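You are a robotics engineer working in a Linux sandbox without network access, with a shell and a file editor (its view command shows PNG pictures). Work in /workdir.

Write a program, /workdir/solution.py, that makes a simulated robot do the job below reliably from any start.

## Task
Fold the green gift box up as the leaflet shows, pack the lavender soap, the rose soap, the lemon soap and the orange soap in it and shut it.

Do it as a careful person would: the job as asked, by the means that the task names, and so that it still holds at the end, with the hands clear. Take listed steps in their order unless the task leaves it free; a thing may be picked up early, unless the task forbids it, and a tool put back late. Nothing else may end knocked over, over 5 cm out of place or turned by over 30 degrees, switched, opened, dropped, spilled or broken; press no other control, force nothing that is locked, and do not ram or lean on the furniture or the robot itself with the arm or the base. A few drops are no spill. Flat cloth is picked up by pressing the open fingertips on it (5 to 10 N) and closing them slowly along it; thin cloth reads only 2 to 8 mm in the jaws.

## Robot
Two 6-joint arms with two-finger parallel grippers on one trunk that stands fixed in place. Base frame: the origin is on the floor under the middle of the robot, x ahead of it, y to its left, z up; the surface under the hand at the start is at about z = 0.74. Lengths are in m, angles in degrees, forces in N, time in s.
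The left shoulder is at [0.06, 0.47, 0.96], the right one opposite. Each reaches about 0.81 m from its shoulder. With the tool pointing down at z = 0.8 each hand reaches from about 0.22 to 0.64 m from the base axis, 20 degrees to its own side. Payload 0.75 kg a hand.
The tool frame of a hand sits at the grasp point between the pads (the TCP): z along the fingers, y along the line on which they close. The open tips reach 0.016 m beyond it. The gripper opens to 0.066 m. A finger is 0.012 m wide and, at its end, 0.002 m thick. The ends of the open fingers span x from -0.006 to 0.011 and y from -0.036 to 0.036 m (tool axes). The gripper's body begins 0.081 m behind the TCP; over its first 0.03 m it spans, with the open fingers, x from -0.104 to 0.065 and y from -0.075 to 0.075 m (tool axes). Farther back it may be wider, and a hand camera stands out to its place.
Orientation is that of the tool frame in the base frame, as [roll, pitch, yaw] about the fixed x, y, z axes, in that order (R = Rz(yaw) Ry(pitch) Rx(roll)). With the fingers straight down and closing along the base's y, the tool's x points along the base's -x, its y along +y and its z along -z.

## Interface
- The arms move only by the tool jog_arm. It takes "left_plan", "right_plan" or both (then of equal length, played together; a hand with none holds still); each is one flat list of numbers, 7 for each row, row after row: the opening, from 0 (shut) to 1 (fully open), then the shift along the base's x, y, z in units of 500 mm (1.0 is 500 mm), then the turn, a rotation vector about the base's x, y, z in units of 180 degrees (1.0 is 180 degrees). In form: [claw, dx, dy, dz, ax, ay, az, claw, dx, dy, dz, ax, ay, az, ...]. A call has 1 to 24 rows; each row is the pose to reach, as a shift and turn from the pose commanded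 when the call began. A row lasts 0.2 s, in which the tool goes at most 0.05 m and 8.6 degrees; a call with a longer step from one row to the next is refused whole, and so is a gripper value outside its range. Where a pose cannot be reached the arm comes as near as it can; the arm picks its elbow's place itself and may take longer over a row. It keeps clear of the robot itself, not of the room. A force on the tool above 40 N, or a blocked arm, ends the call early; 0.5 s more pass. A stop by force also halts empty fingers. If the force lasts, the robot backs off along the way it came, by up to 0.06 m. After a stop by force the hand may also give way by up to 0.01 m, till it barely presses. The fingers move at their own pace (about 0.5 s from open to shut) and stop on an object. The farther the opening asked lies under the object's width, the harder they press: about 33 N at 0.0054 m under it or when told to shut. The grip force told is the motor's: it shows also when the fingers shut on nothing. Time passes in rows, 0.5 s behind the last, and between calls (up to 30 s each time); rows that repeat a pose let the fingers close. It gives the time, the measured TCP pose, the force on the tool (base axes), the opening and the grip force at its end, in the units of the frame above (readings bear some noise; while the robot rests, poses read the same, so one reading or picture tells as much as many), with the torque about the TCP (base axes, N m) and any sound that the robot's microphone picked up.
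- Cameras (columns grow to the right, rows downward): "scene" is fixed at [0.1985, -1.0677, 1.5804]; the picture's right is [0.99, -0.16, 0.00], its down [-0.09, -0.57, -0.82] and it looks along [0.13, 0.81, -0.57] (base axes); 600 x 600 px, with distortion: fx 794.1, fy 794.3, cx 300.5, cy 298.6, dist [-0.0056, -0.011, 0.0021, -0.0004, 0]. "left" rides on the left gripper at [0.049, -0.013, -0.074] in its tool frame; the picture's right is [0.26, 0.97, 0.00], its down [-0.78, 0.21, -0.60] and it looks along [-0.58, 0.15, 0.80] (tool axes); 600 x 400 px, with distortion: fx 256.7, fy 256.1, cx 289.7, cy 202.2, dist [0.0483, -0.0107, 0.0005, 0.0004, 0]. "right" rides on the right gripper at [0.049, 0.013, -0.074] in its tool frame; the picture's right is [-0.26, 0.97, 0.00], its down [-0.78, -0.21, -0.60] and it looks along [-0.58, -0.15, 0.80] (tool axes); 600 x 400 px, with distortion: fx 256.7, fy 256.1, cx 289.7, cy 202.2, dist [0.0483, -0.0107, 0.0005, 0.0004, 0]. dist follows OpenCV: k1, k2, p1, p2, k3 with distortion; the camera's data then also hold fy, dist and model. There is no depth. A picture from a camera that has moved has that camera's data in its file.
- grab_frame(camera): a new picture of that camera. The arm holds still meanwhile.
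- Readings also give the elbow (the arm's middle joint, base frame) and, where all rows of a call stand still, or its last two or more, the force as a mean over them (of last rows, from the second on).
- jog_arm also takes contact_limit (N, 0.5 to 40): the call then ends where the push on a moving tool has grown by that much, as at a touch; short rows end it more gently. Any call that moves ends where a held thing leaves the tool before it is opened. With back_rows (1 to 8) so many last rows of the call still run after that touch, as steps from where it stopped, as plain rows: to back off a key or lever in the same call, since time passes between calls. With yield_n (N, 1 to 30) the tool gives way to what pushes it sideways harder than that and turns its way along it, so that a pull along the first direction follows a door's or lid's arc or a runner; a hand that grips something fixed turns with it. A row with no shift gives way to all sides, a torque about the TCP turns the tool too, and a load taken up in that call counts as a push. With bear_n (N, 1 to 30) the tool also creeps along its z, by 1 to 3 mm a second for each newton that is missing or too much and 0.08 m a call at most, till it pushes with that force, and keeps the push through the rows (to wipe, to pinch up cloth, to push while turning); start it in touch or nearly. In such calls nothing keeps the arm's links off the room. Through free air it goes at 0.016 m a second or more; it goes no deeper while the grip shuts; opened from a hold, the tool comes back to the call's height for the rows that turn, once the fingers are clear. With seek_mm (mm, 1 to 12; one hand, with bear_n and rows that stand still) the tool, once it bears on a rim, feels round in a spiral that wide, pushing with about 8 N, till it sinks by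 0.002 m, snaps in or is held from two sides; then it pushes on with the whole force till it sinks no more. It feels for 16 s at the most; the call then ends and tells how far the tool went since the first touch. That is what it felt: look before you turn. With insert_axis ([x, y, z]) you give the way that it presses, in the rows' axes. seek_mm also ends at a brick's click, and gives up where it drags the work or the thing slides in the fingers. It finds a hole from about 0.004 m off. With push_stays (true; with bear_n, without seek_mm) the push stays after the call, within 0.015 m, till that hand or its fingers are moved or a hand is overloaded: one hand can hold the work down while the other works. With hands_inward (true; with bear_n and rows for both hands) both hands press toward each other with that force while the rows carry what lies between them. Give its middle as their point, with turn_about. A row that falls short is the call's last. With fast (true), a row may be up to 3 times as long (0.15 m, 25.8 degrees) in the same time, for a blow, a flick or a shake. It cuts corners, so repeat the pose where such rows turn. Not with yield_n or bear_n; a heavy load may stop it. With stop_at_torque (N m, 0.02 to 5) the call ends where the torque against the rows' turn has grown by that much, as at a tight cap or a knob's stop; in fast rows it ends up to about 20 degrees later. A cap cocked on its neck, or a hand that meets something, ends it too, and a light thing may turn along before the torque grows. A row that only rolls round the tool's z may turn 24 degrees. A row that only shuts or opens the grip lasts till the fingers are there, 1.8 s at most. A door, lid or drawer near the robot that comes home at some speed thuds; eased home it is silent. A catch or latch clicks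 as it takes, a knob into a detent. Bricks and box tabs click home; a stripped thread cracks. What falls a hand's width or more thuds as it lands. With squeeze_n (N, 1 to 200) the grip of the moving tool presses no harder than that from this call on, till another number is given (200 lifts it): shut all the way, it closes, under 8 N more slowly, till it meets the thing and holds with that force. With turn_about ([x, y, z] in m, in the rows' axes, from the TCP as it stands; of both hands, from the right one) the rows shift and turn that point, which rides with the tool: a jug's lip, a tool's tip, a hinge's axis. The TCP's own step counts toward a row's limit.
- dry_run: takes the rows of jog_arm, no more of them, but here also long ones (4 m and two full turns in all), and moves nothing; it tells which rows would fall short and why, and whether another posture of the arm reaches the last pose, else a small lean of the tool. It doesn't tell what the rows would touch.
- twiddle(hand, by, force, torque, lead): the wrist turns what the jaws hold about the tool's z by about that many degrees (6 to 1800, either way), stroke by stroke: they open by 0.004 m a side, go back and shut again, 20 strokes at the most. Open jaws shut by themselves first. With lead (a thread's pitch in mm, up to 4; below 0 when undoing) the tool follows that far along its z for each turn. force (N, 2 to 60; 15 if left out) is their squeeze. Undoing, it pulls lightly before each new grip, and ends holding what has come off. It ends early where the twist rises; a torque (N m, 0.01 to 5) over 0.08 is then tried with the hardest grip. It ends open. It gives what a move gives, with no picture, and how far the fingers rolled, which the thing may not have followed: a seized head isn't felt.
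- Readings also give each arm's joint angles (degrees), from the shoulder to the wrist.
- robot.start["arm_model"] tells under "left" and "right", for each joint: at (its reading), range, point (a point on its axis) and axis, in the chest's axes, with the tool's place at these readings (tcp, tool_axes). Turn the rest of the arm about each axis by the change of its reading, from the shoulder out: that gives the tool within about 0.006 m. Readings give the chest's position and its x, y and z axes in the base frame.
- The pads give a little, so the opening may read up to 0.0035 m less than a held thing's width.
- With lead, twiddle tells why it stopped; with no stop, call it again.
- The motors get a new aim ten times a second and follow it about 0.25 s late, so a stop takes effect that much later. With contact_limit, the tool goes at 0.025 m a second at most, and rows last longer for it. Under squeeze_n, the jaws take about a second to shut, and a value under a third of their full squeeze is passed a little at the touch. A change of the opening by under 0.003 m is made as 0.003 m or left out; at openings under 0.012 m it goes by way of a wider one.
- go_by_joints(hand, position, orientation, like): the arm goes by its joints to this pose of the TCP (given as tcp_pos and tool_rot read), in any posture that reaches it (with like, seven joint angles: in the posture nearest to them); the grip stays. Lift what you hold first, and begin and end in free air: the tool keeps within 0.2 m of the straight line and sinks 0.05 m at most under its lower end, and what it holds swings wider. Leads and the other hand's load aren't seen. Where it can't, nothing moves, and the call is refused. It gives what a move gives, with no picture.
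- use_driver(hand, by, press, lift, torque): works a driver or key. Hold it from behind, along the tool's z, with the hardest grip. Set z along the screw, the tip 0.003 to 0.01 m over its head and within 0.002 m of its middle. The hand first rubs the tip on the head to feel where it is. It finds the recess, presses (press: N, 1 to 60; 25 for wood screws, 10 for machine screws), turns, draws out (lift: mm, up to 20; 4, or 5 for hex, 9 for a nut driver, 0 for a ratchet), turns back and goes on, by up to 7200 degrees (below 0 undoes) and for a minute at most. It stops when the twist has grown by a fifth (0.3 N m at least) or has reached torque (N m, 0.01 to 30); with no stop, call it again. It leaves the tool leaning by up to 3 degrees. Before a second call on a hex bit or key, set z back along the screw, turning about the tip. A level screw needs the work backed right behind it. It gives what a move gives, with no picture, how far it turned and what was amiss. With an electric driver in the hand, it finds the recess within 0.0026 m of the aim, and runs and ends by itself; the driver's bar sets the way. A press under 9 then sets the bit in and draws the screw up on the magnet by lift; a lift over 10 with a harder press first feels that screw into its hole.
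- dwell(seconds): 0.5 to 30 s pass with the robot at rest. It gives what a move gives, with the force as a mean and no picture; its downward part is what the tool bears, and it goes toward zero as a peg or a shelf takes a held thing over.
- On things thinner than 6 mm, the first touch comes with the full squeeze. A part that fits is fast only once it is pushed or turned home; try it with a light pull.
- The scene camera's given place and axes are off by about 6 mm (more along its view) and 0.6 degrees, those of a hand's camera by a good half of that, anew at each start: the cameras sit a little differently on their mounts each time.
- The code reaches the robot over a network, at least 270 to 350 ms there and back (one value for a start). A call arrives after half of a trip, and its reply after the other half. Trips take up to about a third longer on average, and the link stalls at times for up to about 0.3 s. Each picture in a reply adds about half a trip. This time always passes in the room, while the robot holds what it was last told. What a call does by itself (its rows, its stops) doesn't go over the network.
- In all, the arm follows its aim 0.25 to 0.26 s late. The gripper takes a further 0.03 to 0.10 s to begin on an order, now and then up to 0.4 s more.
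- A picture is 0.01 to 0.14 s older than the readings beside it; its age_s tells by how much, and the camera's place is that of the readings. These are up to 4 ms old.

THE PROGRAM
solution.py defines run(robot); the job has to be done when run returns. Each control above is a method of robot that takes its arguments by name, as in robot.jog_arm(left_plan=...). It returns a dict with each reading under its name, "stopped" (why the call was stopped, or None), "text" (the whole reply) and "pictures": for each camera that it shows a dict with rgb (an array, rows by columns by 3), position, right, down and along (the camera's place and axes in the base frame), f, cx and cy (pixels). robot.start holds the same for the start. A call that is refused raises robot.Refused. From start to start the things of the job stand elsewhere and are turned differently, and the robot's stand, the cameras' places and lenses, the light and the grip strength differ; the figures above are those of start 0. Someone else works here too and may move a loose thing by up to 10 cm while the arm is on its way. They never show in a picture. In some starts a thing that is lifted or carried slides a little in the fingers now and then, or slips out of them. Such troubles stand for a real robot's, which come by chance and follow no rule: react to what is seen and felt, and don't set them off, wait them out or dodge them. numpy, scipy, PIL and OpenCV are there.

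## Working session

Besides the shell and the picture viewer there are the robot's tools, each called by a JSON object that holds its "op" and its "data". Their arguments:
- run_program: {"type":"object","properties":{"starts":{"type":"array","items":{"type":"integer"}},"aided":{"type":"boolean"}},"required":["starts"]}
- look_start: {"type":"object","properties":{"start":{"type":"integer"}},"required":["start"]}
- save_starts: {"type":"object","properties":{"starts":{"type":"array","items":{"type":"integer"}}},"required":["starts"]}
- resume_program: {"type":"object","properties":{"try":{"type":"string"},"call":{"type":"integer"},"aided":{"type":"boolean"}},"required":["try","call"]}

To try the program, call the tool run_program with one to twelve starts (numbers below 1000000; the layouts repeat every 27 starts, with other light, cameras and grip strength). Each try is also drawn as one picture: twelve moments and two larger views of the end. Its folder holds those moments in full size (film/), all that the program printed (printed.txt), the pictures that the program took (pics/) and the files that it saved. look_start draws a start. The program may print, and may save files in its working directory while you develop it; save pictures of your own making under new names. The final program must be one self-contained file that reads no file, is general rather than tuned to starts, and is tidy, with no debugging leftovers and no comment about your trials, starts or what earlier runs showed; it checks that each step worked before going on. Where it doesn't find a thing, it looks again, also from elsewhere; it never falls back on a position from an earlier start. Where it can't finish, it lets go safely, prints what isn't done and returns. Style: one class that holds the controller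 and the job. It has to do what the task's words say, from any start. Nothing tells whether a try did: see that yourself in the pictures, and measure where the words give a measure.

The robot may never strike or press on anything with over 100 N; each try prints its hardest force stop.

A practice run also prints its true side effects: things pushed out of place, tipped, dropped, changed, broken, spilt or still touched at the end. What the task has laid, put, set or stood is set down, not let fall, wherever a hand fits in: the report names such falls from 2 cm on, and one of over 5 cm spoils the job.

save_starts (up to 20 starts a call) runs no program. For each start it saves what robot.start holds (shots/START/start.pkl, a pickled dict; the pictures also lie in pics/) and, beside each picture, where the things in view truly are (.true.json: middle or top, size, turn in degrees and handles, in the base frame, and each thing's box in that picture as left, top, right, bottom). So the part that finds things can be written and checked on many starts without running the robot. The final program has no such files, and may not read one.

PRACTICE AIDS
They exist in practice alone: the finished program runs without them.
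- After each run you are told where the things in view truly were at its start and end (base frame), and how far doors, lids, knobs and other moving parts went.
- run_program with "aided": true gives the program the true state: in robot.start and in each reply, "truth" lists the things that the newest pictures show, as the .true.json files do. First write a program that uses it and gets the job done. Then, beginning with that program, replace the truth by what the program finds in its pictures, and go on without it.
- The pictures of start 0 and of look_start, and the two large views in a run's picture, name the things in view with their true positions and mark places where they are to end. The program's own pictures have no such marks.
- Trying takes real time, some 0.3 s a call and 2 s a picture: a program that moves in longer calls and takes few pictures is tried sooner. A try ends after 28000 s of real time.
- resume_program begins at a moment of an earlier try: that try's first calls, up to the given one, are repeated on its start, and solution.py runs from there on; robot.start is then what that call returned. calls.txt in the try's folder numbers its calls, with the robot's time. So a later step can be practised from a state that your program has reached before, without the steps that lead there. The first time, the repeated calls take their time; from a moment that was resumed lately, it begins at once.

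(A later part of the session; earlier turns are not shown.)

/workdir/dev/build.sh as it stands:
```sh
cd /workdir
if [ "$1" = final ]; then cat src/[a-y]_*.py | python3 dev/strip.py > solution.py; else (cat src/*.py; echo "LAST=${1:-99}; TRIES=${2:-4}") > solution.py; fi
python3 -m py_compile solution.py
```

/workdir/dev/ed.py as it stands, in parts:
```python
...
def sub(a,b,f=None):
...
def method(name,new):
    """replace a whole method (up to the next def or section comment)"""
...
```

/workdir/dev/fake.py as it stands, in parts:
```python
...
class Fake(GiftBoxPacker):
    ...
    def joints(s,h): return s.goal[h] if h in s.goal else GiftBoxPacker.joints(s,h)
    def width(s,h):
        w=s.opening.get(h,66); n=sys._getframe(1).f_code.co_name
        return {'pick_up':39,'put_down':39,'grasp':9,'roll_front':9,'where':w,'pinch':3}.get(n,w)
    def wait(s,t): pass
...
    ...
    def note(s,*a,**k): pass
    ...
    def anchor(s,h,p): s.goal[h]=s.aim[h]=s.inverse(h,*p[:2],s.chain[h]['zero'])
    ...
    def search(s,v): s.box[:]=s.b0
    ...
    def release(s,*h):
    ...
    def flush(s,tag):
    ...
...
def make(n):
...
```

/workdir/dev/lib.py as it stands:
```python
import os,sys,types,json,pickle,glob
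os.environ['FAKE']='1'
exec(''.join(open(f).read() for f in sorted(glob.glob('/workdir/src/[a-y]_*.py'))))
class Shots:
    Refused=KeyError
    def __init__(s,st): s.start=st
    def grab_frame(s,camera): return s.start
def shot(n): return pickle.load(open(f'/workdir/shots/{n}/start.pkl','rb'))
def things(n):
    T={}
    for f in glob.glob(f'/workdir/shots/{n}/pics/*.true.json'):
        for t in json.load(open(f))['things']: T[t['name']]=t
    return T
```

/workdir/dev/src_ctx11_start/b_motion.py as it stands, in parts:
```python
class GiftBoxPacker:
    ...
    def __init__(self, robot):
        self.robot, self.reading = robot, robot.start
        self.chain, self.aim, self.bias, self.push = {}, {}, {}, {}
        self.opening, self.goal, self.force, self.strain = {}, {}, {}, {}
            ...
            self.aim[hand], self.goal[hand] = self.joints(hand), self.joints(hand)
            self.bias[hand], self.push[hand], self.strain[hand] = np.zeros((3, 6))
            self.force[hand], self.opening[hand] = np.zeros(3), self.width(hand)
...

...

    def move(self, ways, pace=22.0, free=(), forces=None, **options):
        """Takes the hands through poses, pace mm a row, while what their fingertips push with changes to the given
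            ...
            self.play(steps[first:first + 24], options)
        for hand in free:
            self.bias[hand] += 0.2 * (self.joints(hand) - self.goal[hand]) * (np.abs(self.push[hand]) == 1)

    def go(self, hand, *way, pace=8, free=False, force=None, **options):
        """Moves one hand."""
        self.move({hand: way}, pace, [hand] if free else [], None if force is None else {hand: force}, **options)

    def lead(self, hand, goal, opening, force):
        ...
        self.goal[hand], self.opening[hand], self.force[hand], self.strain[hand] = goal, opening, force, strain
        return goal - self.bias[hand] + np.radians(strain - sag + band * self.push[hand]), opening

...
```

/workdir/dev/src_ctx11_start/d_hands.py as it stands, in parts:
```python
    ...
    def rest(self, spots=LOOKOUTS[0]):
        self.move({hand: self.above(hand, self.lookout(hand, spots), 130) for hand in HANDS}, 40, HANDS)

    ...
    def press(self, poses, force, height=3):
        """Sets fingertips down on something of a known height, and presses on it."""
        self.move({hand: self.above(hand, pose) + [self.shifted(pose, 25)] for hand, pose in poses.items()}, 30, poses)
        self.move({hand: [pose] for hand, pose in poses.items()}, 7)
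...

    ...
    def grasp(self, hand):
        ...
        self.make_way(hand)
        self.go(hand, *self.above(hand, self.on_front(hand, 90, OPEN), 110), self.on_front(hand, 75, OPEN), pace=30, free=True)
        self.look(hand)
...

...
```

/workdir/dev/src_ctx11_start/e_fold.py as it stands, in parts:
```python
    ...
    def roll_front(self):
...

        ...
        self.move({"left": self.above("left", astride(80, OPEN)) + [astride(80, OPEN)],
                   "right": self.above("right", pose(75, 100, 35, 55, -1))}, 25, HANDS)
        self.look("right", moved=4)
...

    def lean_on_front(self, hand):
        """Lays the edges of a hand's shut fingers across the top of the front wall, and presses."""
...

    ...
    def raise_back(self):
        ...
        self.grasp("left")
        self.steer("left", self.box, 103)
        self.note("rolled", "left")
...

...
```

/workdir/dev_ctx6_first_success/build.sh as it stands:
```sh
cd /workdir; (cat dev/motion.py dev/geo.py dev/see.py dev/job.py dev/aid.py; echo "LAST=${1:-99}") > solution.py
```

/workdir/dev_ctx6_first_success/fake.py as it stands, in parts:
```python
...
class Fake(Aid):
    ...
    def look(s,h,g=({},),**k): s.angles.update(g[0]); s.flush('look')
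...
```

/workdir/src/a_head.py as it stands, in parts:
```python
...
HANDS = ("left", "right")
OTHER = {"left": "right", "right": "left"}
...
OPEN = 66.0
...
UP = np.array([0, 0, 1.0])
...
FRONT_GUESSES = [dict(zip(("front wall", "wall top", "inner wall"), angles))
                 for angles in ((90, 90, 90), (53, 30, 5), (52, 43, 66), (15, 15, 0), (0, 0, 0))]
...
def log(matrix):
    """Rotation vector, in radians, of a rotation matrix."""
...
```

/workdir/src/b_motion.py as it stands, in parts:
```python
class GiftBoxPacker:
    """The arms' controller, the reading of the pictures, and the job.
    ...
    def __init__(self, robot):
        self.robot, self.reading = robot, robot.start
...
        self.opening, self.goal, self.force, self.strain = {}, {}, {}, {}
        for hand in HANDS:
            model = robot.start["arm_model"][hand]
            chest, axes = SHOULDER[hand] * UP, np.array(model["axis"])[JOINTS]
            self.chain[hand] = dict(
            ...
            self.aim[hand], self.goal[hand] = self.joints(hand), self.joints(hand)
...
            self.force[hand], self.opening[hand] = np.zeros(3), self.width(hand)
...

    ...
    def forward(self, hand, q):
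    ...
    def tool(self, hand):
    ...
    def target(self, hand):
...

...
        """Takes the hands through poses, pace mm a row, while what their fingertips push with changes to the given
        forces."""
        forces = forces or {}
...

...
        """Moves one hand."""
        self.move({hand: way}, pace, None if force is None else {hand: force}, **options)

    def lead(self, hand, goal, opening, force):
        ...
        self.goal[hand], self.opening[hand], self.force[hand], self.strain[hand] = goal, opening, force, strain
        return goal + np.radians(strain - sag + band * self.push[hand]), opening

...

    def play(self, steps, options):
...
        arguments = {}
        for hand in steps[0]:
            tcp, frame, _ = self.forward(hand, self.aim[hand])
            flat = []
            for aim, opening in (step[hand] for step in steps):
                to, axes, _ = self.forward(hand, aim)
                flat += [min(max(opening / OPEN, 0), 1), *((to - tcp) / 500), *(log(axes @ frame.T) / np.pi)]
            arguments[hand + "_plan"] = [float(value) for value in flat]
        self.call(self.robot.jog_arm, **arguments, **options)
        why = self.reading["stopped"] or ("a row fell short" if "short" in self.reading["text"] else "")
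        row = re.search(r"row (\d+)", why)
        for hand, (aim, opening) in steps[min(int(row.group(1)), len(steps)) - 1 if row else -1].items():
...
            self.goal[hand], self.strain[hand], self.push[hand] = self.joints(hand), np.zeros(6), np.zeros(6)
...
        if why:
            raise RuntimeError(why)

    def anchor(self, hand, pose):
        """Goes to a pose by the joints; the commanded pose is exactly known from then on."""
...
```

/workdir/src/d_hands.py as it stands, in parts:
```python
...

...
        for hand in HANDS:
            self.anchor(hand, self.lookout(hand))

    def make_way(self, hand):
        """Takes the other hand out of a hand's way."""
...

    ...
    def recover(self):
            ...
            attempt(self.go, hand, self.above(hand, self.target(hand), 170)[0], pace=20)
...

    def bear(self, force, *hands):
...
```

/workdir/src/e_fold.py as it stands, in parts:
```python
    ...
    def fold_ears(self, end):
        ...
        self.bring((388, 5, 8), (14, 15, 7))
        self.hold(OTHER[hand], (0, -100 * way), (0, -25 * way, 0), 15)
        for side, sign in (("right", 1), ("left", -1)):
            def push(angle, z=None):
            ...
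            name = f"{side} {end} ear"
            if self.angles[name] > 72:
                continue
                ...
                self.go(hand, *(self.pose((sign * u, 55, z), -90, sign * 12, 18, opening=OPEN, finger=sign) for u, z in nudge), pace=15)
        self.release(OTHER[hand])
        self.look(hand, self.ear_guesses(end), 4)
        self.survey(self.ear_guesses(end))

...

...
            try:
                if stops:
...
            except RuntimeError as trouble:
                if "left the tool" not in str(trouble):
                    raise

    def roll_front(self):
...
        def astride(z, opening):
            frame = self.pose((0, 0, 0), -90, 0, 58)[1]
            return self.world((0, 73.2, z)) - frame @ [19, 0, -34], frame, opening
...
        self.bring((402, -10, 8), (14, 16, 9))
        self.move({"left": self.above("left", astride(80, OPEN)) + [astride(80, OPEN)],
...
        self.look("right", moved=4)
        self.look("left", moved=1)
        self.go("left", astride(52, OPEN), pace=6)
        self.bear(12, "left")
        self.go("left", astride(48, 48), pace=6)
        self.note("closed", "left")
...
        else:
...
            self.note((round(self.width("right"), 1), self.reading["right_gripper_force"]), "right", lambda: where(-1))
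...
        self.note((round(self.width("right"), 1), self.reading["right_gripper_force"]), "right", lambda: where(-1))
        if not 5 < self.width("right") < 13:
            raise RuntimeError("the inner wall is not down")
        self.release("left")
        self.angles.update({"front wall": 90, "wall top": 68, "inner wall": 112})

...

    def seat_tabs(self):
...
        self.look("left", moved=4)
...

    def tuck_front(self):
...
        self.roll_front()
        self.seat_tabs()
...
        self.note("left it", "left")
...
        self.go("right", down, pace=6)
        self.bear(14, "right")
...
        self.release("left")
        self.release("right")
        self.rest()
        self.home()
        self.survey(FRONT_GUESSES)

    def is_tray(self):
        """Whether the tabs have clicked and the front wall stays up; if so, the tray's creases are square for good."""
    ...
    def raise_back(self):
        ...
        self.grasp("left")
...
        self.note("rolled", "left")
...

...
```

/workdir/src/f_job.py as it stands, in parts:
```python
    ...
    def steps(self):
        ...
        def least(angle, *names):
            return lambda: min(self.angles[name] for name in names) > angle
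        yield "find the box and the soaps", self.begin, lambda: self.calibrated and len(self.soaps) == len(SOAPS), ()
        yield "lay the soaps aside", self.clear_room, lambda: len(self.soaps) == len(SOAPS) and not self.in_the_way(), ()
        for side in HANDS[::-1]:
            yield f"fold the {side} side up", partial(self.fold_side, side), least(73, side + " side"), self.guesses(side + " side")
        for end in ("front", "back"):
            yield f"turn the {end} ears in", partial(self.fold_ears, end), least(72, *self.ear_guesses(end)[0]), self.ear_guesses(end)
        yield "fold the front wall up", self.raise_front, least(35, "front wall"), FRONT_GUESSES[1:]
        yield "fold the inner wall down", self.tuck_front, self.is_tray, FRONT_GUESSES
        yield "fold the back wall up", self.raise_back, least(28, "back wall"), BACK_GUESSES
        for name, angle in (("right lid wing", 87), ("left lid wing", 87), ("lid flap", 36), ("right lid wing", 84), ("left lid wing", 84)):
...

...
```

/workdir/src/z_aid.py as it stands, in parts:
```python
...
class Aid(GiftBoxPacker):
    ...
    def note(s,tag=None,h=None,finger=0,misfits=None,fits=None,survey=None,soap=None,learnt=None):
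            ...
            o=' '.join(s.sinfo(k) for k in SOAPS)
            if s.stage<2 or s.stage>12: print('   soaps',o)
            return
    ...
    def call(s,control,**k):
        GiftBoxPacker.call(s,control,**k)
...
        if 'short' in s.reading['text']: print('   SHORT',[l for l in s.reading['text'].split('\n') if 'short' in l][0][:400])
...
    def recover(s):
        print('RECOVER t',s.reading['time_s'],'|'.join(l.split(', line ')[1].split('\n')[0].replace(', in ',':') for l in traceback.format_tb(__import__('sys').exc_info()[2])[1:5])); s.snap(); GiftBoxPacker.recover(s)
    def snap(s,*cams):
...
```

```bash
cd /workdir; cp -r src dev/src_ctx11_start
cat > /tmp/e.py <<'E'
exec(open('dev/ed.py').read())
import re
# no bias learning
sub('self.chain, self.aim, self.bias, self.push = {}, {}, {}, {}','self.chain, self.aim, self.push = {}, {}, {}')
sub('self.bias[hand], self.push[hand], self.strain[hand] = np.zeros((3, 6))','self.push[hand], self.strain[hand] = np.zeros((2, 6))')
sub('def move(self, ways, pace=22.0, free=(), forces=None, **options):','def move(self, ways, pace=22.0, forces=None, **options):')
sub('''changes to the given
        forces. From the hands that are free of any contact it learns how far their joints lag."""''','''changes to the given
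        forces."""''')
sub('''        for hand in free:
            self.bias[hand] += 0.2 * (self.joints(hand) - self.goal[hand]) * (np.abs(self.push[hand]) == 1)
''','')
sub('def go(self, hand, *way, pace=8, free=False, force=None, **options):','def go(self, hand, *way, pace=8, force=None, **options):')
sub('pace, [hand] if free else [], None if','pace, None if')
sub('goal - self.bias[hand] + np','goal + np')
for f in glob.glob('src/*.py'):
    t=open(f).read(); t=t.replace(', free=True','').replace(', 40, HANDS)',', 40)').replace(', 25, HANDS)',', 25)').replace(', 30, poses)',', 30)'); open(f,'w').write(t)
method('play','''
    def play(self, steps, options):
        """Sends rows of joint aims and openings. A stop leaves both hands slack where they are."""
        arguments = {}
        for hand in steps[0]:
            tcp, frame, _ = self.forward(hand, self.aim[hand])
            flat = []
            for aim, opening in (step[hand] for step in steps):
                to, axes, _ = self.forward(hand, aim)
                flat += [min(max(opening / OPEN, 0), 1), *((to - tcp) / 500), *(log(axes @ frame.T) / np.pi)]
            arguments[hand + "_plan"] = [float(value) for value in flat]
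        self.call(self.robot.jog_arm, **arguments, **options)
        why = self.reading["stopped"] or ("a row fell short" if "short" in self.reading["text"] else "")
        row = re.search(r"row (\\d+)", why)
        for hand, (aim, opening) in steps[min(int(row.group(1)), len(steps)) - 1 if row else -1].items():
            self.aim[hand], self.opening[hand] = aim, opening if why else self.opening[hand]
        for hand in HANDS * bool(why):
            self.goal[hand], self.strain[hand], self.push[hand] = self.joints(hand), np.zeros(6), np.zeros(6)
            self.aim[hand], _ = self.lead(hand, self.joints(hand), self.opening[hand], np.zeros(3))
        if why:
            raise RuntimeError(why)
''')
method('persist','''
    def persist(self, pose, **options):
        """Takes the right hand to a pose although its fingers lose and regain their hold on the way. After each such
        stop the left hand takes up its push again."""
        holding, push = self.target("left"), self.force["left"]
        for stops in range(6):
            try:
                if stops:
                    self.go("left", holding, force=push)
                return self.go("right", pose, pace=6, **options)
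            except RuntimeError as trouble:
                if "left the tool" not in str(trouble):
                    raise
''')
method('roll_front','''
    def roll_front(self):
        """Rolls the inner wall down over the ears and pinches it, while the left hand keeps the sides upright."""
        def astride(z, opening):
            frame = self.pose((0, 0, 0), -90, 0, 58)[1]
            return self.world((0, 73.2, z)) - frame @ [19, 0, -34], frame, opening
        pose, where = self.beside("front wall", "right", 0, 8, (45, 0))
        self.bring((402, -10, 8), (14, 16, 9))
        self.move({"left": self.above("left", astride(80, OPEN)) + [astride(80, OPEN)],
                   "right": self.above("right", pose(75, 100, 35, 55, -1))}, 25)
        self.look("right", moved=4)
        self.look("left", moved=1)
        self.go("left", astride(52, OPEN), pace=6)
        self.bear(12, "left")
        self.go("left", astride(48, 48), pace=6)
        self.note("closed", "left")
        if self.angles["wall top"] + self.angles["inner wall"] > 60:
            self.go("right", pose(55, 50, 35, 55), pose(45, 33, 35, 55), pose(1, 34, 30, 52))
            way = [(-40, 44, 8, 41), (-39, 32, -6, 41), (-37, 23, -10, 41)]
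        else:
            self.go("right", *self.up_front(pose), *self.over_front(pose, 95, 115, 130))
            way = [(-37, 22, 5, 43)]
        for step in way + [(-33, 18, -8, 37), (-27, 14, -10, 29), (-21, 13, -10, 22), (-15, 13, -8, 15)]:
            self.persist(pose(*step, -1))
            self.note((round(self.width("right"), 1), self.reading["right_gripper_force"]), "right", lambda: where(-1))
        self.persist(self.pinch(15), squeeze_n=200)
        self.note((round(self.width("right"), 1), self.reading["right_gripper_force"]), "right", lambda: where(-1))
        if not 5 < self.width("right") < 13:
            raise RuntimeError("the inner wall is not down")
        self.release("left")
        self.angles.update({"front wall": 90, "wall top": 68, "inner wall": 112})

    def pinch(self, z, opening=0, out=0, lean=0):
        """The right hand's pose about the right part of the front wall."""
        return self.pose((45, -72.5 - out, z), 0, -lean, opening=opening)

    def seat_tabs(self):
        """The left hand presses on the top of the wall, while the right one works the tabs over their slots."""
        self.persist(self.pinch(self.local(self.tip("right"))[2] - 4, lean=2), squeeze_n=9, force=-3 * UP)
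        self.note((round(self.width("right"), 1), self.reading["right_gripper_force"]), "right")
        self.go("left", self.pose((-55, 50, 100), -90, -3, 24, OPEN), self.pose((-68, 10, 92), -90, -17, 16, OPEN), pace=25)
        self.look("left", moved=4)
        self.clicked, pinched = False, self.target("right")[:2]
        for v, force in ((-70.5, 15), (-68, 18), (-73, 18)):
            self.go("left", self.pose((-62, v, 66), -90, -26, 17), pace=15, force=0 * UP)
            self.note("over", "left")
            self.go("left", self.pose((-62, v, 54), -90, -26, 17), pace=6)
            self.bear(force, "left")
            self.note("pressed", "left")
            for opening, squeeze in ((16, 200), (0, 7), (16, 200), (0, 14)):
                self.persist((*pinched, opening), squeeze_n=squeeze)
                self.note((round(self.width("right"), 1), self.reading["right_gripper_force"]), "left")
                if self.clicked:
                    return
        raise RuntimeError("the tabs do not click")
''')
method('lean_on_front','')
method('tuck_front','''
    def tuck_front(self):
        """Folds the inner wall down, clicks its tabs in, and presses them home with the edges of the shut fingers."""
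        self.roll_front()
        self.seat_tabs()
        self.persist(self.pinch(22, 45), force=0 * UP, squeeze_n=200)
        self.go("right", self.pinch(36, 45, 3, 18), self.pinch(58, 45, 10, 30), self.pinch(80, 45, 49, 30), pace=12)
        self.go("right", self.pose((85, -160, 85), 20, 0, 10), self.pose((70, -140, 80), 90, 0, 35), pace=25)
        self.note("left it", "left")
        frame = self.pose((0, 0, 0), 90, 0, 58)[1]
        down = self.world((55, -71, 52)) - frame @ [13, 0, -8], frame, 0
        self.go("right", *self.above("right", down, 85), self.shifted(down, 20), pace=25)
        self.go("right", down, pace=6)
        self.bear(14, "right")
        self.note("leant", "right")
        self.release("left")
        self.release("right")
        self.rest()
        self.home()
        self.survey(FRONT_GUESSES)
''')
sub('''        for hand in HANDS:
            attempt(self.anchor, hand, self.lookout(hand))
''','''        attempt(self.home)
''')
sub('''        for hand in HANDS:
            self.anchor(hand, self.lookout(hand))
        views = []''','''        self.home()
        views = []''')
sub('''    def make_way(self, hand):''','''    def home(self):
        for hand in HANDS:
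            self.anchor(hand, self.lookout(hand))

    def make_way(self, hand):''')
sub('self.steer("left", self.box, 103)','self.steer("left", self.box, 95)')
# dev logging of stops
sub('''        if 'short' in s.reading['text']: print''','''        if s.reading.get('stopped'): print('   STOP',s.reading['stopped'][11:75],'F',[vec(s.reading[h+'_wrist_force']) for h in HANDS])
        if 'short' in s.reading['text']: print''')
sub('''    def recover(s):
''','''    def home(s):
        if s.stage>0: print('   home',*[vec(s.tool(h)[0]-s.target(h)[0])+' '+str(np.degrees(s.joints(h)-s.goal[h]).round(1).tolist()) for h in HANDS])
        GiftBoxPacker.home(s)
    def recover(s):
''')
E
python3 /tmp/e.py; grep -n "free\b\|HANDS)$" src/*.py | grep -v "for hand" | head; python3 - <<'E'
exec(open('/workdir/dev/lib.py').read())
s=GiftBoxPacker.__new__(GiftBoxPacker); s.state=np.zeros(33); s.state[:3]=400,0,8
p,_=s.beside("front wall","right",0,0,(45,0))
for a,b in ((p(-4,15,0,0,0),s.pinch(15)),(p(6,58,30,45,0),s.pinch(58,45,10,30)),(p(45,80,30,45,0),s.pinch(80,45,49,30))): print(np.abs(a[0]-b[0]).max(),np.abs(a[1]-b[1]).max())
E
sed -i 's/def move(s,ways,pace=22,free=(),forces=None,\*\*o):/def move(s,ways,pace=22,forces=None,**o):/; s/GiftBoxPacker.move(s,ways,pace,(),forces,\*\*o)/GiftBoxPacker.move(s,ways,pace,forces,**o)/; s/def wait(s,t): pass/def wait(s,t): pass\n    clicked=property(lambda s:True,lambda s,v:None)/' dev/fake.py; sh dev/build.sh 99 4; python3 dev/fake.py 7 2>&1 | cut -c1-420
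```

```text
src/e_fold.py:18:        """Drags the free edge of a flat panel up by friction, so far that its crease keeps it off the table."""
0.0 0.0
0.0 0.0
0.0 0.0
== fold the inner wall down
    {'hh': (27, 'persist', 1126, 1, 2, ([-16, 28, -24], [12, 75, -72])), 'rbody': (1, 'persist', 1126)}
== fold the back wall up
    {'lreach': (17, 'raise_back', 1226), 'lbody': (1, 'raise_back', 1225)}
== fold the right lid wing
    {'hh': (24, 'survey', 653, 2, 15, ([-35, -75, -72], [-35, 75, -79])), 'rbody': (19, 'fold_over', 1015)}
== fold the left lid wing
    {'hh': (25, 'fold_over', 1040, 4, 12, ([65, 1, -75], [-1, -56, -32])), 'rj5': (16, 'fold_over', 1033)}
== fold the lid flap
    {'hh': (23, 'fold_over', 1033, 2, 5, ([17, -57, -36], [4, 75, -72])), 'lj5': (18, 'fold_over', 1040), 'rbody': (13, 'pry', 991), 'rj5': (20, 'fold_over', 1042)}
== fold the right lid wing
== fold the left lid wing
== set the tray down
    {'rbody': (0, 'carry', 776)}
== pack the soaps
    {'rreach': (16, 'put_down', 904)}
== shut the lid
    {'hh': (27, 'shut', 1262, 25, 26, ([-35, -75, -100], [-35, 75, -72])), 'lbody': (1, 'shut', 1259), 'rbody': (21, 'shut', 1277)}
```

```bash
cd /workdir; cat > /tmp/e.py <<'E'
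exec(open('dev/ed.py').read())
sub('self.clicked, pinched = False, self.target("right")[:2]','pinched = self.target("right")[:2]')
sub('''        self.bring((402, -10, 8), (14, 16, 9))
        self.move(''','''        self.bring((402, -10, 8), (14, 16, 9))
        self.clicked = False
        self.move(''')
sub('''        self.hold(OTHER[hand], (0, -100 * way), (0, -25 * way, 0), 15)
''','''        if self.locked:
            self.grasp(OTHER[hand])
        else:
            self.hold(OTHER[hand], (0, -100 * way), (0, -25 * way, 0), 15)
''')
sub('''        self.release(OTHER[hand])
        self.look(hand, self.ear_guesses(end), 4)''','''        (self.let_go if self.locked else self.release)(OTHER[hand])
        self.look(hand, self.ear_guesses(end), 4)''')
sub('if self.angles[name] > 72:','if self.angles[name] > 78:')
sub('''        for end in ("front", "back"):
            yield f"turn the {end} ears in", partial(self.fold_ears, end), least(72, *self.ear_guesses(end)[0]), self.ear_guesses(end)
''','''        yield ears("front")
        yield ears("back")
''')
sub('''            return lambda: min(self.angles[name] for name in names) > angle
''','''            return lambda: min(self.angles[name] for name in names) > angle

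        def ears(end):
            return f"turn the {end} ears in", partial(self.fold_ears, end), least(78, *self.ear_guesses(end)[0]), self.ear_guesses(end)
''')
sub('''        yield "fold the back wall up"''','''        yield ears("back")
        yield "fold the back wall up"''')
E
python3 /tmp/e.py; sh dev/build.sh 99 4; cat > /tmp/f.py <<'E'
import sys; sys.argv=['x','none']
exec(open('dev/fake.py').read())
s=make(7)
for s.stage,(what,f,*_) in enumerate(s.steps()):
    if s.stage==8: s.angles['left back ear']=s.angles['right back ear']=70; s.check=True; s.worst={}
    if s.stage==0 or not _[0](): f()
    _[0]()
    if s.stage==8: s.flush(''); break
E
python3 /tmp/f.py
```

```text
    {'hh': (0, 'fold_ears', 1073, 20, 24, ([-99, 13, -90], [-35, 75, -100])), 'lj5': (18, 'fold_ears', 1073)}
```

```bash
cd /workdir; cat > /tmp/e.py <<'E'
exec(open('dev/ed.py').read())
sub('''            self.grasp(OTHER[hand])
''','''            self.lean_on_front(0)
''')
sub('(self.let_go if self.locked else self.release)(OTHER[hand])','self.release(OTHER[hand])')
sub('''        frame = self.pose((0, 0, 0), 90, 0, 58)[1]
        down = self.world((55, -71, 52)) - frame @ [13, 0, -8], frame, 0
        self.go("right", *self.above("right", down, 85), self.shifted(down, 20), pace=25)
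        self.go("right", down, pace=6)
        self.bear(14, "right")
        self.note("leant", "right")
''','''        self.lean_on_front(55)
''')
sub('''    def tuck_front(self):
        """Folds the inner wall down, clicks its tabs in, and presses them home with the edges of the shut fingers."""
''','''    def lean_on_front(self, along):
        """Lays the edges of the right hand's shut fingers across the top of the front wall, and presses."""
        frame = self.pose((0, 0, 0), 90, 0, 58)[1]
        down = self.world((along, -71, 52)) - frame @ [13, 0, -8], frame, 0
        self.go("right", *self.above("right", down, 85), self.shifted(down, 20), pace=25)
        self.go("right", down, pace=6)
        self.bear(14, "right")
        self.note("leant", "right")

    def tuck_front(self):
        """Folds the inner wall down, clicks its tabs in and presses them home."""
''')
E
python3 /tmp/e.py; sh dev/build.sh 99 4; python3 /tmp/f.py; sed -i 's/s.stage>12/s.stage>13/' src/z_aid.py; sh dev/build.sh 99 4
```

```text
    {'lj5': (18, 'fold_ears', 1073)}
```

{"op": "run_program", "data": {"starts": [3,14,24,9,26,17], "aided": true}}

```text
start 3: the program ran to its end; ended at 1563 s after 731 calls; force stops 2, the hardest at 46 N; side effects: none; picture: runs/061_start3/film.png
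truly, at the start (base frame, m): green gift box middle [0.367, 0.095, 0.741], turned -11.0 degrees; lavender soap middle [0.344, -0.185, 0.749], turned 20.0 degrees; green gift box inside top [0.367, 0.096, 0.743], turned -11.0 degrees; rose soap middle [0.301, -0.284, 0.749], turned 114.0 degrees; lemon soap middle [0.482, -0.189, 0.749], turned -23.0 degrees; orange soap middle [0.436, -0.355, 0.749], turned -120.0 degrees; green gift box wall top middle [0.341, -0.031, 0.741], turned to -0.0 degrees (shut 90.0, open 0.0); green gift box front wall middle [0.347, -0.004, 0.741], turned to -0.0 degrees (shut 90.0, open 0.0); green gift box left front ear middle [0.238, 0.016, 0.741], turned to -0.0 degrees (shut 90.0, open 0.0); green gift box inner wall middle [0.336, -0.057, 0.741], turned to 0.0 degrees (shut 90.0, open 0.0); green gift box left side middle [0.258, 0.116, 0.741], turned to 0.0 degrees (shut 90.0, open 0.0); green gift box right front ear middle [0.455, -0.027, 0.741], turned to -0.0 degrees (shut 90.0, open 0.0); green gift box right side middle [0.475, 0.073, 0.741], turned to 0.0 degrees (shut 90.0, open 0.0); green gift box left back ear middle [0.278, 0.215, 0.741], turned to 0.0 degrees (shut 90.0, open 0.0); green gift box back wall middle [0.386, 0.193, 0.741], turned to -0.0 degrees (shut 90.0, open 0.0); green gift box right back ear middle [0.495, 0.171, 0.741], turned to 0.0 degrees (shut 90.0, open 0.0)
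truly, at the end (base frame, m): green gift box middle [0.356, -0.044, 0.741], turned 6.0 degrees; green gift box inside top [0.356, -0.042, 0.743], turned 6.0 degrees; green gift box wall top middle [0.364, -0.117, 0.79], turned to 84.3 degrees (shut 90.0, open 0.0); green gift box front wall middle [0.364, -0.121, 0.766], turned to 89.4 degrees (shut 90.0, open 0.0); green gift box inner wall middle [0.363, -0.114, 0.767], turned to 94.9 degrees (shut 90.0, open 0.0); green gift box lid flap middle [0.363, -0.109, 0.764], turned to 84.9 degrees (shut 90.0, open 0.0); green gift box lid middle [0.355, -0.037, 0.786], turned to 94.9 degrees (shut 90.0, open 0.0); green gift box left lid wing middle [0.275, -0.048, 0.768], turned to 93.9 degrees (shut 90.0, open 0.0); green gift box left side middle [0.27, -0.053, 0.766], turned to 89.6 degrees (shut 90.0, open 0.0); green gift box right side middle [0.442, -0.035, 0.766], turned to 89.6 degrees (shut 90.0, open 0.0); green gift box back wall middle [0.348, 0.033, 0.766], turned to 87.6 degrees (shut 90.0, open 0.0)
truly, parts that move: green gift box wall top turns from 90 (shut) to 0 (open) degrees: -0 at the start, -0.3 to 94.1 on the way, 84.3 at the end; green gift box front wall turns from 90 (shut) to 0 (open) degrees: -0 at the start, -0 to 92.3 on the way, 89.4 at the end; green gift box left front ear turns from 90 (shut) to 0 (open) degrees: -0 at the start, -14.1 to 142.2 on the way, 89.6 at the end; green gift box inner wall turns from 90 (shut) to 0 (open) degrees: 0 at the start, -0.2 to 111.6 on the way, 94.9 at the end; green gift box left side turns from 90 (shut) to 0 (open) degrees: 0 at the start, 0 to 141.3 on the way, 89.6 at the end; green gift box right front ear turns from 90 (shut) to 0 (open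) degrees: -0 at the start, -9.1 to 146.2 on the way, 89.6 at the end; green gift box right side turns from 90 (shut) to 0 (open) degrees: 0 at the start, 0 to 138.9 on the way, 89.6 at the end; green gift box left back ear turns from 90 (shut) to 0 (open) degrees: 0 at the start, -14.1 to 148.4 on the way, 89.4 at the end

start 14: the program ran to its end; ended at 1512 s after 694 calls; force stops 0; side effects: none; picture: runs/061_start14/film.png
truly, at the start (base frame, m): green gift box middle [0.313, 0.241, 0.741], turned 29.0 degrees; lavender soap middle [0.488, -0.031, 0.749], turned -99.0 degrees; green gift box inside top [0.312, 0.243, 0.743], turned 29.0 degrees; rose soap middle [0.288, -0.115, 0.749], turned 97.0 degrees; lemon soap middle [0.39, -0.048, 0.749], turned -96.0 degrees; orange soap middle [0.47, -0.187, 0.749], turned 144.0 degrees; green gift box front wall middle [0.362, 0.153, 0.741], turned to -0.0 degrees (shut 90.0, open 0.0); green gift box wall top middle [0.375, 0.129, 0.741], turned to -0.0 degrees (shut 90.0, open 0.0); green gift box inner wall middle [0.388, 0.106, 0.741], turned to 0.0 degrees (shut 90.0, open 0.0); green gift box right front ear middle [0.459, 0.205, 0.741], turned to -0.0 degrees (shut 90.0, open 0.0); green gift box right side middle [0.41, 0.295, 0.741], turned to 0.0 degrees (shut 90.0, open 0.0); green gift box left front ear middle [0.266, 0.098, 0.741], turned to -0.0 degrees (shut 90.0, open 0.0); green gift box left side middle [0.216, 0.188, 0.741], turned to 0.0 degrees (shut 90.0, open 0.0); green gift box back wall middle [0.264, 0.329, 0.741], turned to -0.0 degrees (shut 90.0, open 0.0); green gift box right back ear middle [0.361, 0.382, 0.741], turned to 0.0 degrees (shut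 90.0, open 0.0); green gift box left back ear middle [0.168, 0.275, 0.741], turned to 0.0 degrees (shut 90.0, open 0.0)
truly, at the end (base frame, m): green gift box middle [0.356, -0.033, 0.741], turned 8.0 degrees; green gift box inside top [0.356, -0.032, 0.743], turned 8.0 degrees; green gift box wall top middle [0.367, -0.106, 0.79], turned to 88.7 degrees (shut 90.0, open 0.0); green gift box front wall middle [0.367, -0.109, 0.766], turned to 89.4 degrees (shut 90.0, open 0.0); green gift box inner wall middle [0.366, -0.102, 0.766], turned to 90.4 degrees (shut 90.0, open 0.0); green gift box lid flap middle [0.366, -0.098, 0.765], turned to 85.1 degrees (shut 90.0, open 0.0); green gift box lid middle [0.355, -0.026, 0.787], turned to 94.6 degrees (shut 90.0, open 0.0); green gift box left lid wing middle [0.276, -0.04, 0.768], turned to 93.5 degrees (shut 90.0, open 0.0); green gift box left side middle [0.271, -0.046, 0.766], turned to 89.7 degrees (shut 90.0, open 0.0); green gift box right side middle [0.441, -0.021, 0.766], turned to 91.3 degrees (shut 90.0, open 0.0); green gift box back wall middle [0.345, 0.044, 0.766], turned to 87.6 degrees (shut 90.0, open 0.0); leaflet middle [0.641, 0.321, 0.873], turned -96.0 degrees
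truly, parts that move: green gift box front wall turns from 90 (shut) to 0 (open) degrees: -0 at the start, -0 to 92.8 on the way, 89.4 at the end; green gift box wall top turns from 90 (shut) to 0 (open) degrees: -0 at the start, -0.1 to 98.2 on the way, 88.7 at the end; green gift box inner wall turns from 90 (shut) to 0 (open) degrees: 0 at the start, -1.4 to 106.8 on the way, 90.4 at the end; green gift box right front ear turns from 90 (shut) to 0 (open) degrees: -0 at the start, -5.9 to 146.5 on the way, 89.6 at the end; green gift box right side turns from 90 (shut) to 0 (open) degrees: 0 at the start, 0 to 137.4 on the way, 91.3 at the end; green gift box left front ear turns from 90 (shut) to 0 (open) degrees: -0 at the start, -1.4 to 143.7 on the way, 89.6 at the end; green gift box left side turns from 90 (shut) to 0 (open) degrees: 0 at the start, 0 to 134.8 on the way, 89.7 at the end; green gift box back wall turns from 90 (shut) to 0 (open) degrees: -0 at the start, -1 to 91.6 on the way, 87.6 at the end

start 24: the program ran to its end; ended at 1314 s after 607 calls; force stops 1, the hardest at 40 N; side effects: none; picture: runs/061_start24/film.png
truly, at the start (base frame, m): green gift box middle [0.361, 0.116, 0.741], turned 0.0 degrees; lavender soap middle [0.313, -0.154, 0.749], turned -79.0 degrees; green gift box inside top [0.361, 0.117, 0.743], turned 0.0 degrees; rose soap middle [0.366, -0.28, 0.749], turned -150.0 degrees; lemon soap middle [0.471, -0.175, 0.749], turned 2.0 degrees; orange soap middle [0.49, -0.354, 0.749], turned 103.0 degrees; green gift box front wall middle [0.361, 0.015, 0.741], turned to -0.0 degrees (shut 90.0, open 0.0); green gift box wall top middle [0.361, -0.012, 0.741], turned to -0.0 degrees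 (shut 90.0, open 0.0); green gift box inner wall middle [0.361, -0.039, 0.741], turned to 0.0 degrees (shut 90.0, open 0.0); green gift box left front ear middle [0.25, 0.013, 0.741], turned to -0.0 degrees (shut 90.0, open 0.0); green gift box right front ear middle [0.471, 0.014, 0.741], turned to -0.0 degrees (shut 90.0, open 0.0); green gift box left side middle [0.25, 0.116, 0.741], turned to 0.0 degrees (shut 90.0, open 0.0); green gift box right side middle [0.471, 0.116, 0.741], turned to 0.0 degrees (shut 90.0, open 0.0); green gift box back wall middle [0.36, 0.217, 0.741], turned to -0.0 degrees (shut 90.0, open 0.0); green gift box left back ear middle [0.25, 0.216, 0.741], turned to 0.0 degrees (shut 90.0, open 0.0); leaflet middle [0.633, 0.138, 0.873], turned -87.0 degrees
truly, at the end (base frame, m): green gift box middle [0.357, -0.038, 0.741], turned 8.0 degrees; green gift box inside top [0.356, -0.036, 0.743], turned 8.0 degrees; green gift box wall top middle [0.366, -0.111, 0.79], turned to 85.4 degrees (shut 90.0, open 0.0); green gift box front wall middle [0.367, -0.114, 0.766], turned to 89.4 degrees (shut 90.0, open 0.0); green gift box inner wall middle [0.366, -0.107, 0.766], turned to 93.7 degrees (shut 90.0, open 0.0); green gift box lid flap middle [0.365, -0.103, 0.763], turned to 84.7 degrees (shut 90.0, open 0.0); green gift box lid middle [0.356, -0.031, 0.786], turned to 95.0 degrees (shut 90.0, open 0.0); green gift box left lid wing middle [0.276, -0.044, 0.768], turned to 94.4 degrees (shut 90.0, open 0.0); green gift box left side middle [0.271, -0.049, 0.766], turned to 90.3 degrees (shut 90.0, open 0.0); green gift box right side middle [0.442, -0.026, 0.766], turned to 90.2 degrees (shut 90.0, open 0.0); green gift box back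 wall middle [0.346, 0.039, 0.766], turned to 87.6 degrees (shut 90.0, open 0.0); leaflet middle [0.633, 0.138, 0.873], turned -87.0 degrees
truly, parts that move: green gift box front wall turns from 90 (shut) to 0 (open) degrees: -0 at the start, -0 to 92.5 on the way, 89.4 at the end; green gift box wall top turns from 90 (shut) to 0 (open) degrees: -0 at the start, -0.1 to 94.1 on the way, 85.4 at the end; green gift box inner wall turns from 90 (shut) to 0 (open) degrees: 0 at the start, -0.3 to 111.7 on the way, 93.7 at the end; green gift box left front ear turns from 90 (shut) to 0 (open) degrees: -0 at the start, -9.1 to 142.4 on the way, 89.6 at the end; green gift box right front ear turns from 90 (shut) to 0 (open) degrees: -0 at the start, -7.2 to 146.9 on the way, 89.6 at the end; green gift box left side turns from 90 (shut) to 0 (open) degrees: 0 at the start, 0 to 138.9 on the way, 90.3 at the end; green gift box right side turns from 90 (shut) to 0 (open) degrees: 0 at the start, 0 to 138 on the way, 90.2 at the end; green gift box back wall turns from 90 (shut) to 0 (open) degrees: -0 at the start, -0.9 to 91.2 on the way, 87.6 at the end

start 9: the program ran to its end; ended at 2060 s after 913 calls; force stops 2, the hardest at 45 N; side effects: none; picture: runs/061_start9/film.png
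truly, at the start (base frame, m): green gift box middle [0.45, 0.244, 0.741], turned 3.0 degrees; lavender soap middle [0.323, 0.008, 0.749], turned 2.0 degrees; green gift box inside top [0.45, 0.245, 0.743], turned 3.0 degrees; rose soap middle [0.289, -0.096, 0.749], turned 158.0 degrees; lemon soap middle [0.449, -0.043, 0.749], turned -118.0 degrees; orange soap middle [0.428, -0.201, 0.749], turned -9.0 degrees; green gift box left front ear middle [0.345, 0.135, 0.741], turned to -0.0 degrees (shut 90.0, open 0.0); green gift box inner wall middle [0.459, 0.089, 0.741], turned to 0.0 degrees (shut 90.0, open 0.0); green gift box wall top middle [0.457, 0.116, 0.741], turned to -0.0 degrees (shut 90.0, open 0.0); green gift box left side middle [0.34, 0.238, 0.741], turned to 0.0 degrees (shut 90.0, open 0.0); green gift box front wall middle [0.456, 0.143, 0.741], turned to -0.0 degrees (shut 90.0, open 0.0); green gift box left back ear middle [0.334, 0.338, 0.741], turned to 0.0 degrees (shut 90.0, open 0.0); green gift box back wall middle [0.445, 0.344, 0.741], turned to -0.0 degrees (shut 90.0, open 0.0); green gift box right side middle [0.561, 0.25, 0.741], turned to 0.0 degrees (shut 90.0, open 0.0); green gift box right front ear middle [0.566, 0.148, 0.741], turned to -0.0 degrees (shut 90.0, open 0.0); green gift box left lid wing middle [0.339, 0.437, 0.741], turned to 0.0 degrees (shut 90.0, open 0.0)
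truly, at the end (base frame, m): green gift box middle [0.366, -0.041, 0.741], turned 9.0 degrees; lavender soap middle [0.4, -0.003, 0.752], turned 9.0 degrees; green gift box inside top [0.366, -0.039, 0.743], turned 9.0 degrees; rose soap middle [0.325, -0.018, 0.752], turned -169.0 degrees; lemon soap middle [0.404, -0.053, 0.752], turned -170.0 degrees; orange soap middle [0.332, -0.066, 0.752], turned 9.0 degrees; green gift box lid flap middle [0.357, 0.019, 0.935], turned to -1.6 degrees (shut 90.0, open 0.0); green gift box wall top middle [0.377, -0.113, 0.789], turned to 91.0 degrees (shut 90.0, open 0.0); green gift box front wall middle [0.378, -0.117, 0.766], turned to 89.4 degrees (shut 90.0, open 0.0); green gift box inner wall middle [0.376, -0.11, 0.766], turned to 88.2 degrees (shut 90.0, open 0.0); green gift box left lid wing middle [0.277, 0.014, 0.845], turned to 97.2 degrees (shut 90.0, open 0.0); green gift box lid middle [0.353, 0.044, 0.848], turned to 55.5 degrees (shut 90.0, open 0.0); green gift box left side middle [0.281, -0.054, 0.766], turned to 91.5 degrees (shut 90.0, open 0.0); green gift box right lid wing middle [0.433, 0.038, 0.845], turned to 102.8 degrees (shut 90.0, open 0.0); green gift box right side middle [0.451, -0.028, 0.766], turned to 91.6 degrees (shut 90.0, open 0.0); green gift box left back ear middle [0.297, 0.023, 0.765], turned to 88.7 degrees (shut 90.0, open 0.0)
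truly, parts that move: green gift box left front ear turns from 90 (shut) to 0 (open) degrees: -0 at the start, -7.6 to 143.2 on the way, 89.6 at the end; green gift box inner wall turns from 90 (shut) to 0 (open) degrees: 0 at the start, -0.3 to 111.7 on the way, 88.2 at the end; green gift box wall top turns from 90 (shut) to 0 (open) degrees: -0 at the start, -0.3 to 94.2 on the way, 91 at the end; green gift box left side turns from 90 (shut) to 0 (open) degrees: 0 at the start, 0 to 138.2 on the way, 91.5 at the end; green gift box front wall turns from 90 (shut) to 0 (open) degrees: -0 at the start, -0 to 92.8 on the way, 89.4 at the end; green gift box left back ear turns from 90 (shut) to 0 (open) degrees: 0 at the start, -7.5 to 148.8 on the way, 88.7 at the end; green gift box back wall turns from 90 (shut) to 0 (open) degrees: -0 at the start, -1 to 91.5 on the way, 51.3 at the end; green gift box right side turns from 90 (shut) to 0 (open) degrees: 0 at the start, 0 to 139.8 on the way, 91.6 at the end

start 26: the program ran to its end; ended at 1691 s after 829 calls; force stops 3, the hardest at 44 N; side effects: none; picture: runs/061_start26/film.png
truly, at the start (base frame, m): green gift box middle [0.277, 0.118, 0.741], turned -23.0 degrees; lavender soap middle [0.579, -0.106, 0.749], turned -163.0 degrees; green gift box inside top [0.278, 0.119, 0.743], turned -23.0 degrees; rose soap middle [0.371, -0.191, 0.749], turned 23.0 degrees; lemon soap middle [0.365, -0.102, 0.749], turned 25.0 degrees; orange soap middle [0.281, -0.127, 0.749], turned -74.0 degrees; green gift box right back ear middle [0.418, 0.167, 0.741], turned to 0.0 degrees (shut 90.0, open 0.0); green gift box right side middle [0.379, 0.074, 0.741], turned to 0.0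 degrees (shut 90.0, open 0.0); green gift box back wall middle [0.317, 0.211, 0.741], turned to -0.0 degrees (shut 90.0, open 0.0); green gift box right lid wing middle [0.448, 0.262, 0.741], turned to 0.0 degrees (shut 90.0, open 0.0); green gift box lid middle [0.354, 0.298, 0.741], turned to 0.0 degrees (shut 90.0, open 0.0); green gift box right front ear middle [0.339, -0.02, 0.741], turned to -0.0 degrees (shut 90.0, open 0.0); leaflet middle [0.648, 0.253, 0.873], turned -84.0 degrees; green gift box front wall middle [0.238, 0.025, 0.741], turned to -0.0 degrees (shut 90.0, open 0.0); green gift box left back ear middle [0.215, 0.253, 0.741], turned to 0.0 degrees (shut 90.0, open 0.0); green gift box wall top middle [0.227, 0.0, 0.741], turned to -0.0 degrees (shut 90.0, open 0.0)
truly, at the end (base frame, m): green gift box middle [0.365, -0.034, 0.741], turned 8.0 degrees; green gift box inside top [0.365, -0.033, 0.743], turned 8.0 degrees; green gift box wall top middle [0.376, -0.107, 0.79], turned to 84.6 degrees (shut 90.0, open 0.0); green gift box front wall middle [0.376, -0.111, 0.766], turned to 89.4 degrees (shut 90.0, open 0.0); green gift box inner wall middle [0.375, -0.103, 0.767], turned to 94.5 degrees (shut 90.0, open 0.0); green gift box lid flap middle [0.374, -0.099, 0.763], turned to 84.7 degrees (shut 90.0, open 0.0); green gift box lid middle [0.364, -0.027, 0.786], turned to 95.0 degrees (shut 90.0, open 0.0); green gift box left lid wing middle [0.285, -0.041, 0.768], turned to 95.0 degrees (shut 90.0, open 0.0); green gift box left side middle [0.28, -0.046, 0.766], turned to 89.7 degrees (shut 90.0, open 0.0); green gift box right side middle [0.451, -0.022, 0.766], turned to 89.7 degrees (shut 90.0, open 0.0); green gift box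 back wall middle [0.355, 0.042, 0.766], turned to 87.6 degrees (shut 90.0, open 0.0); leaflet middle [0.648, 0.253, 0.873], turned -84.0 degrees
truly, parts that move: green gift box right back ear turns from 90 (shut) to 0 (open) degrees: 0 at the start, -6 to 149.7 on the way, 89.4 at the end; green gift box right side turns from 90 (shut) to 0 (open) degrees: 0 at the start, 0 to 137.4 on the way, 89.7 at the end; green gift box back wall turns from 90 (shut) to 0 (open) degrees: -0 at the start, -1 to 91.5 on the way, 87.6 at the end; green gift box right lid wing turns from 90 (shut) to 0 (open) degrees: 0 at the start, 0 to 170.8 on the way, 101.7 at the end; green gift box lid turns from 90 (shut) to 0 (open) degrees: 0 at the start, -0.4 to 95 on the way, 95 at the end; green gift box right front ear turns from 90 (shut) to 0 (open) degrees: -0 at the start, -6 to 145.1 on the way, 89.6 at the end; green gift box front wall turns from 90 (shut) to 0 (open) degrees: -0 at the start, -0 to 92.3 on the way, 89.4 at the end; green gift box left back ear turns from 90 (shut) to 0 (open) degrees: 0 at the start, -12.4 to 149.6 on the way, 90.1 at the end

start 17: the program ran to its end; ended at 1220 s after 578 calls; force stops 0; side effects: none; picture: runs/061_start17/film.png
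truly, at the start (base frame, m): green gift box middle [0.343, 0.153, 0.741], turned 16.0 degrees; lavender soap middle [0.57, -0.227, 0.749], turned 78.0 degrees; green gift box inside top [0.343, 0.155, 0.743], turned 16.0 degrees; rose soap middle [0.465, -0.298, 0.749], turned 157.0 degrees; lemon soap middle [0.329, -0.119, 0.749], turned 142.0 degrees; orange soap middle [0.479, -0.059, 0.749], turned -144.0 degrees; green gift box front wall middle [0.371, 0.056, 0.741], turned to -0.0 degrees (shut 90.0, open 0.0); green gift box wall top middle [0.378, 0.03, 0.741], turned to -0.0 degrees (shut 90.0, open 0.0); green gift box left side middle [0.237, 0.123, 0.741], turned to 0.0 degrees (shut 90.0, open 0.0); green gift box left front ear middle [0.265, 0.025, 0.741], turned to -0.0 degrees (shut 90.0, open 0.0); green gift box inner wall middle [0.385, 0.004, 0.741], turned to 0.0 degrees (shut 90.0, open 0.0); green gift box right side middle [0.45, 0.183, 0.741], turned to 0.0 degrees (shut 90.0, open 0.0); green gift box right front ear middle [0.477, 0.084, 0.741], turned to -0.0 degrees (shut 90.0, open 0.0); green gift box back wall middle [0.316, 0.25, 0.741], turned to -0.0 degrees (shut 90.0, open 0.0); green gift box left back ear middle [0.21, 0.22, 0.741], turned to 0.0 degrees (shut 90.0, open 0.0); green gift box right back ear middle [0.422, 0.279, 0.741], turned to 0.0 degrees (shut 90.0, open 0.0)
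truly, at the end (base frame, m): green gift box middle [0.365, -0.032, 0.741], turned 9.0 degrees; green gift box inside top [0.365, -0.03, 0.743], turned 9.0 degrees; green gift box wall top middle [0.376, -0.104, 0.79], turned to 84.5 degrees (shut 90.0, open 0.0); green gift box front wall middle [0.377, -0.108, 0.766], turned to 89.4 degrees (shut 90.0, open 0.0); green gift box inner wall middle [0.376, -0.101, 0.767], turned to 94.6 degrees (shut 90.0, open 0.0); green gift box lid flap middle [0.375, -0.096, 0.765], turned to 85.5 degrees (shut 90.0, open 0.0); green gift box lid middle [0.364, -0.025, 0.787], turned to 94.2 degrees (shut 90.0, open 0.0); green gift box left lid wing middle [0.284, -0.04, 0.769], turned to 93.4 degrees (shut 90.0, open 0.0); green gift box left side middle [0.279, -0.046, 0.766], turned to 89.8 degrees (shut 90.0, open 0.0); green gift box right side middle [0.45, -0.018, 0.766], turned to 89.5 degrees (shut 90.0, open 0.0); green gift box back wall middle [0.353, 0.045, 0.766], turned to 87.5 degrees (shut 90.0, open 0.0); leaflet middle [0.609, 0.243, 0.873], turned -86.0 degrees
truly, parts that move: green gift box front wall turns from 90 (shut) to 0 (open) degrees: -0 at the start, -0 to 92.6 on the way, 89.4 at the end; green gift box wall top turns from 90 (shut) to 0 (open) degrees: -0 at the start, -0 to 94.2 on the way, 84.5 at the end; green gift box left side turns from 90 (shut) to 0 (open) degrees: 0 at the start, 0 to 137.6 on the way, 89.8 at the end; green gift box left front ear turns from 90 (shut) to 0 (open) degrees: -0 at the start, -6.3 to 139.9 on the way, 89.6 at the end; green gift box inner wall turns from 90 (shut) to 0 (open) degrees: 0 at the start, -1.4 to 111.6 on the way, 94.6 at the end; green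 gift box right side turns from 90 (shut) to 0 (open) degrees: 0 at the start, 0 to 137.7 on the way, 89.5 at the end; green gift box right front ear turns from 90 (shut) to 0 (open) degrees: -0 at the start, -6.7 to 148.5 on the way, 89.6 at the end; green gift box back wall turns from 90 (shut) to 0 (open) degrees: -0 at the start, -0.9 to 91.4 on the way, 87.5 at the end
```

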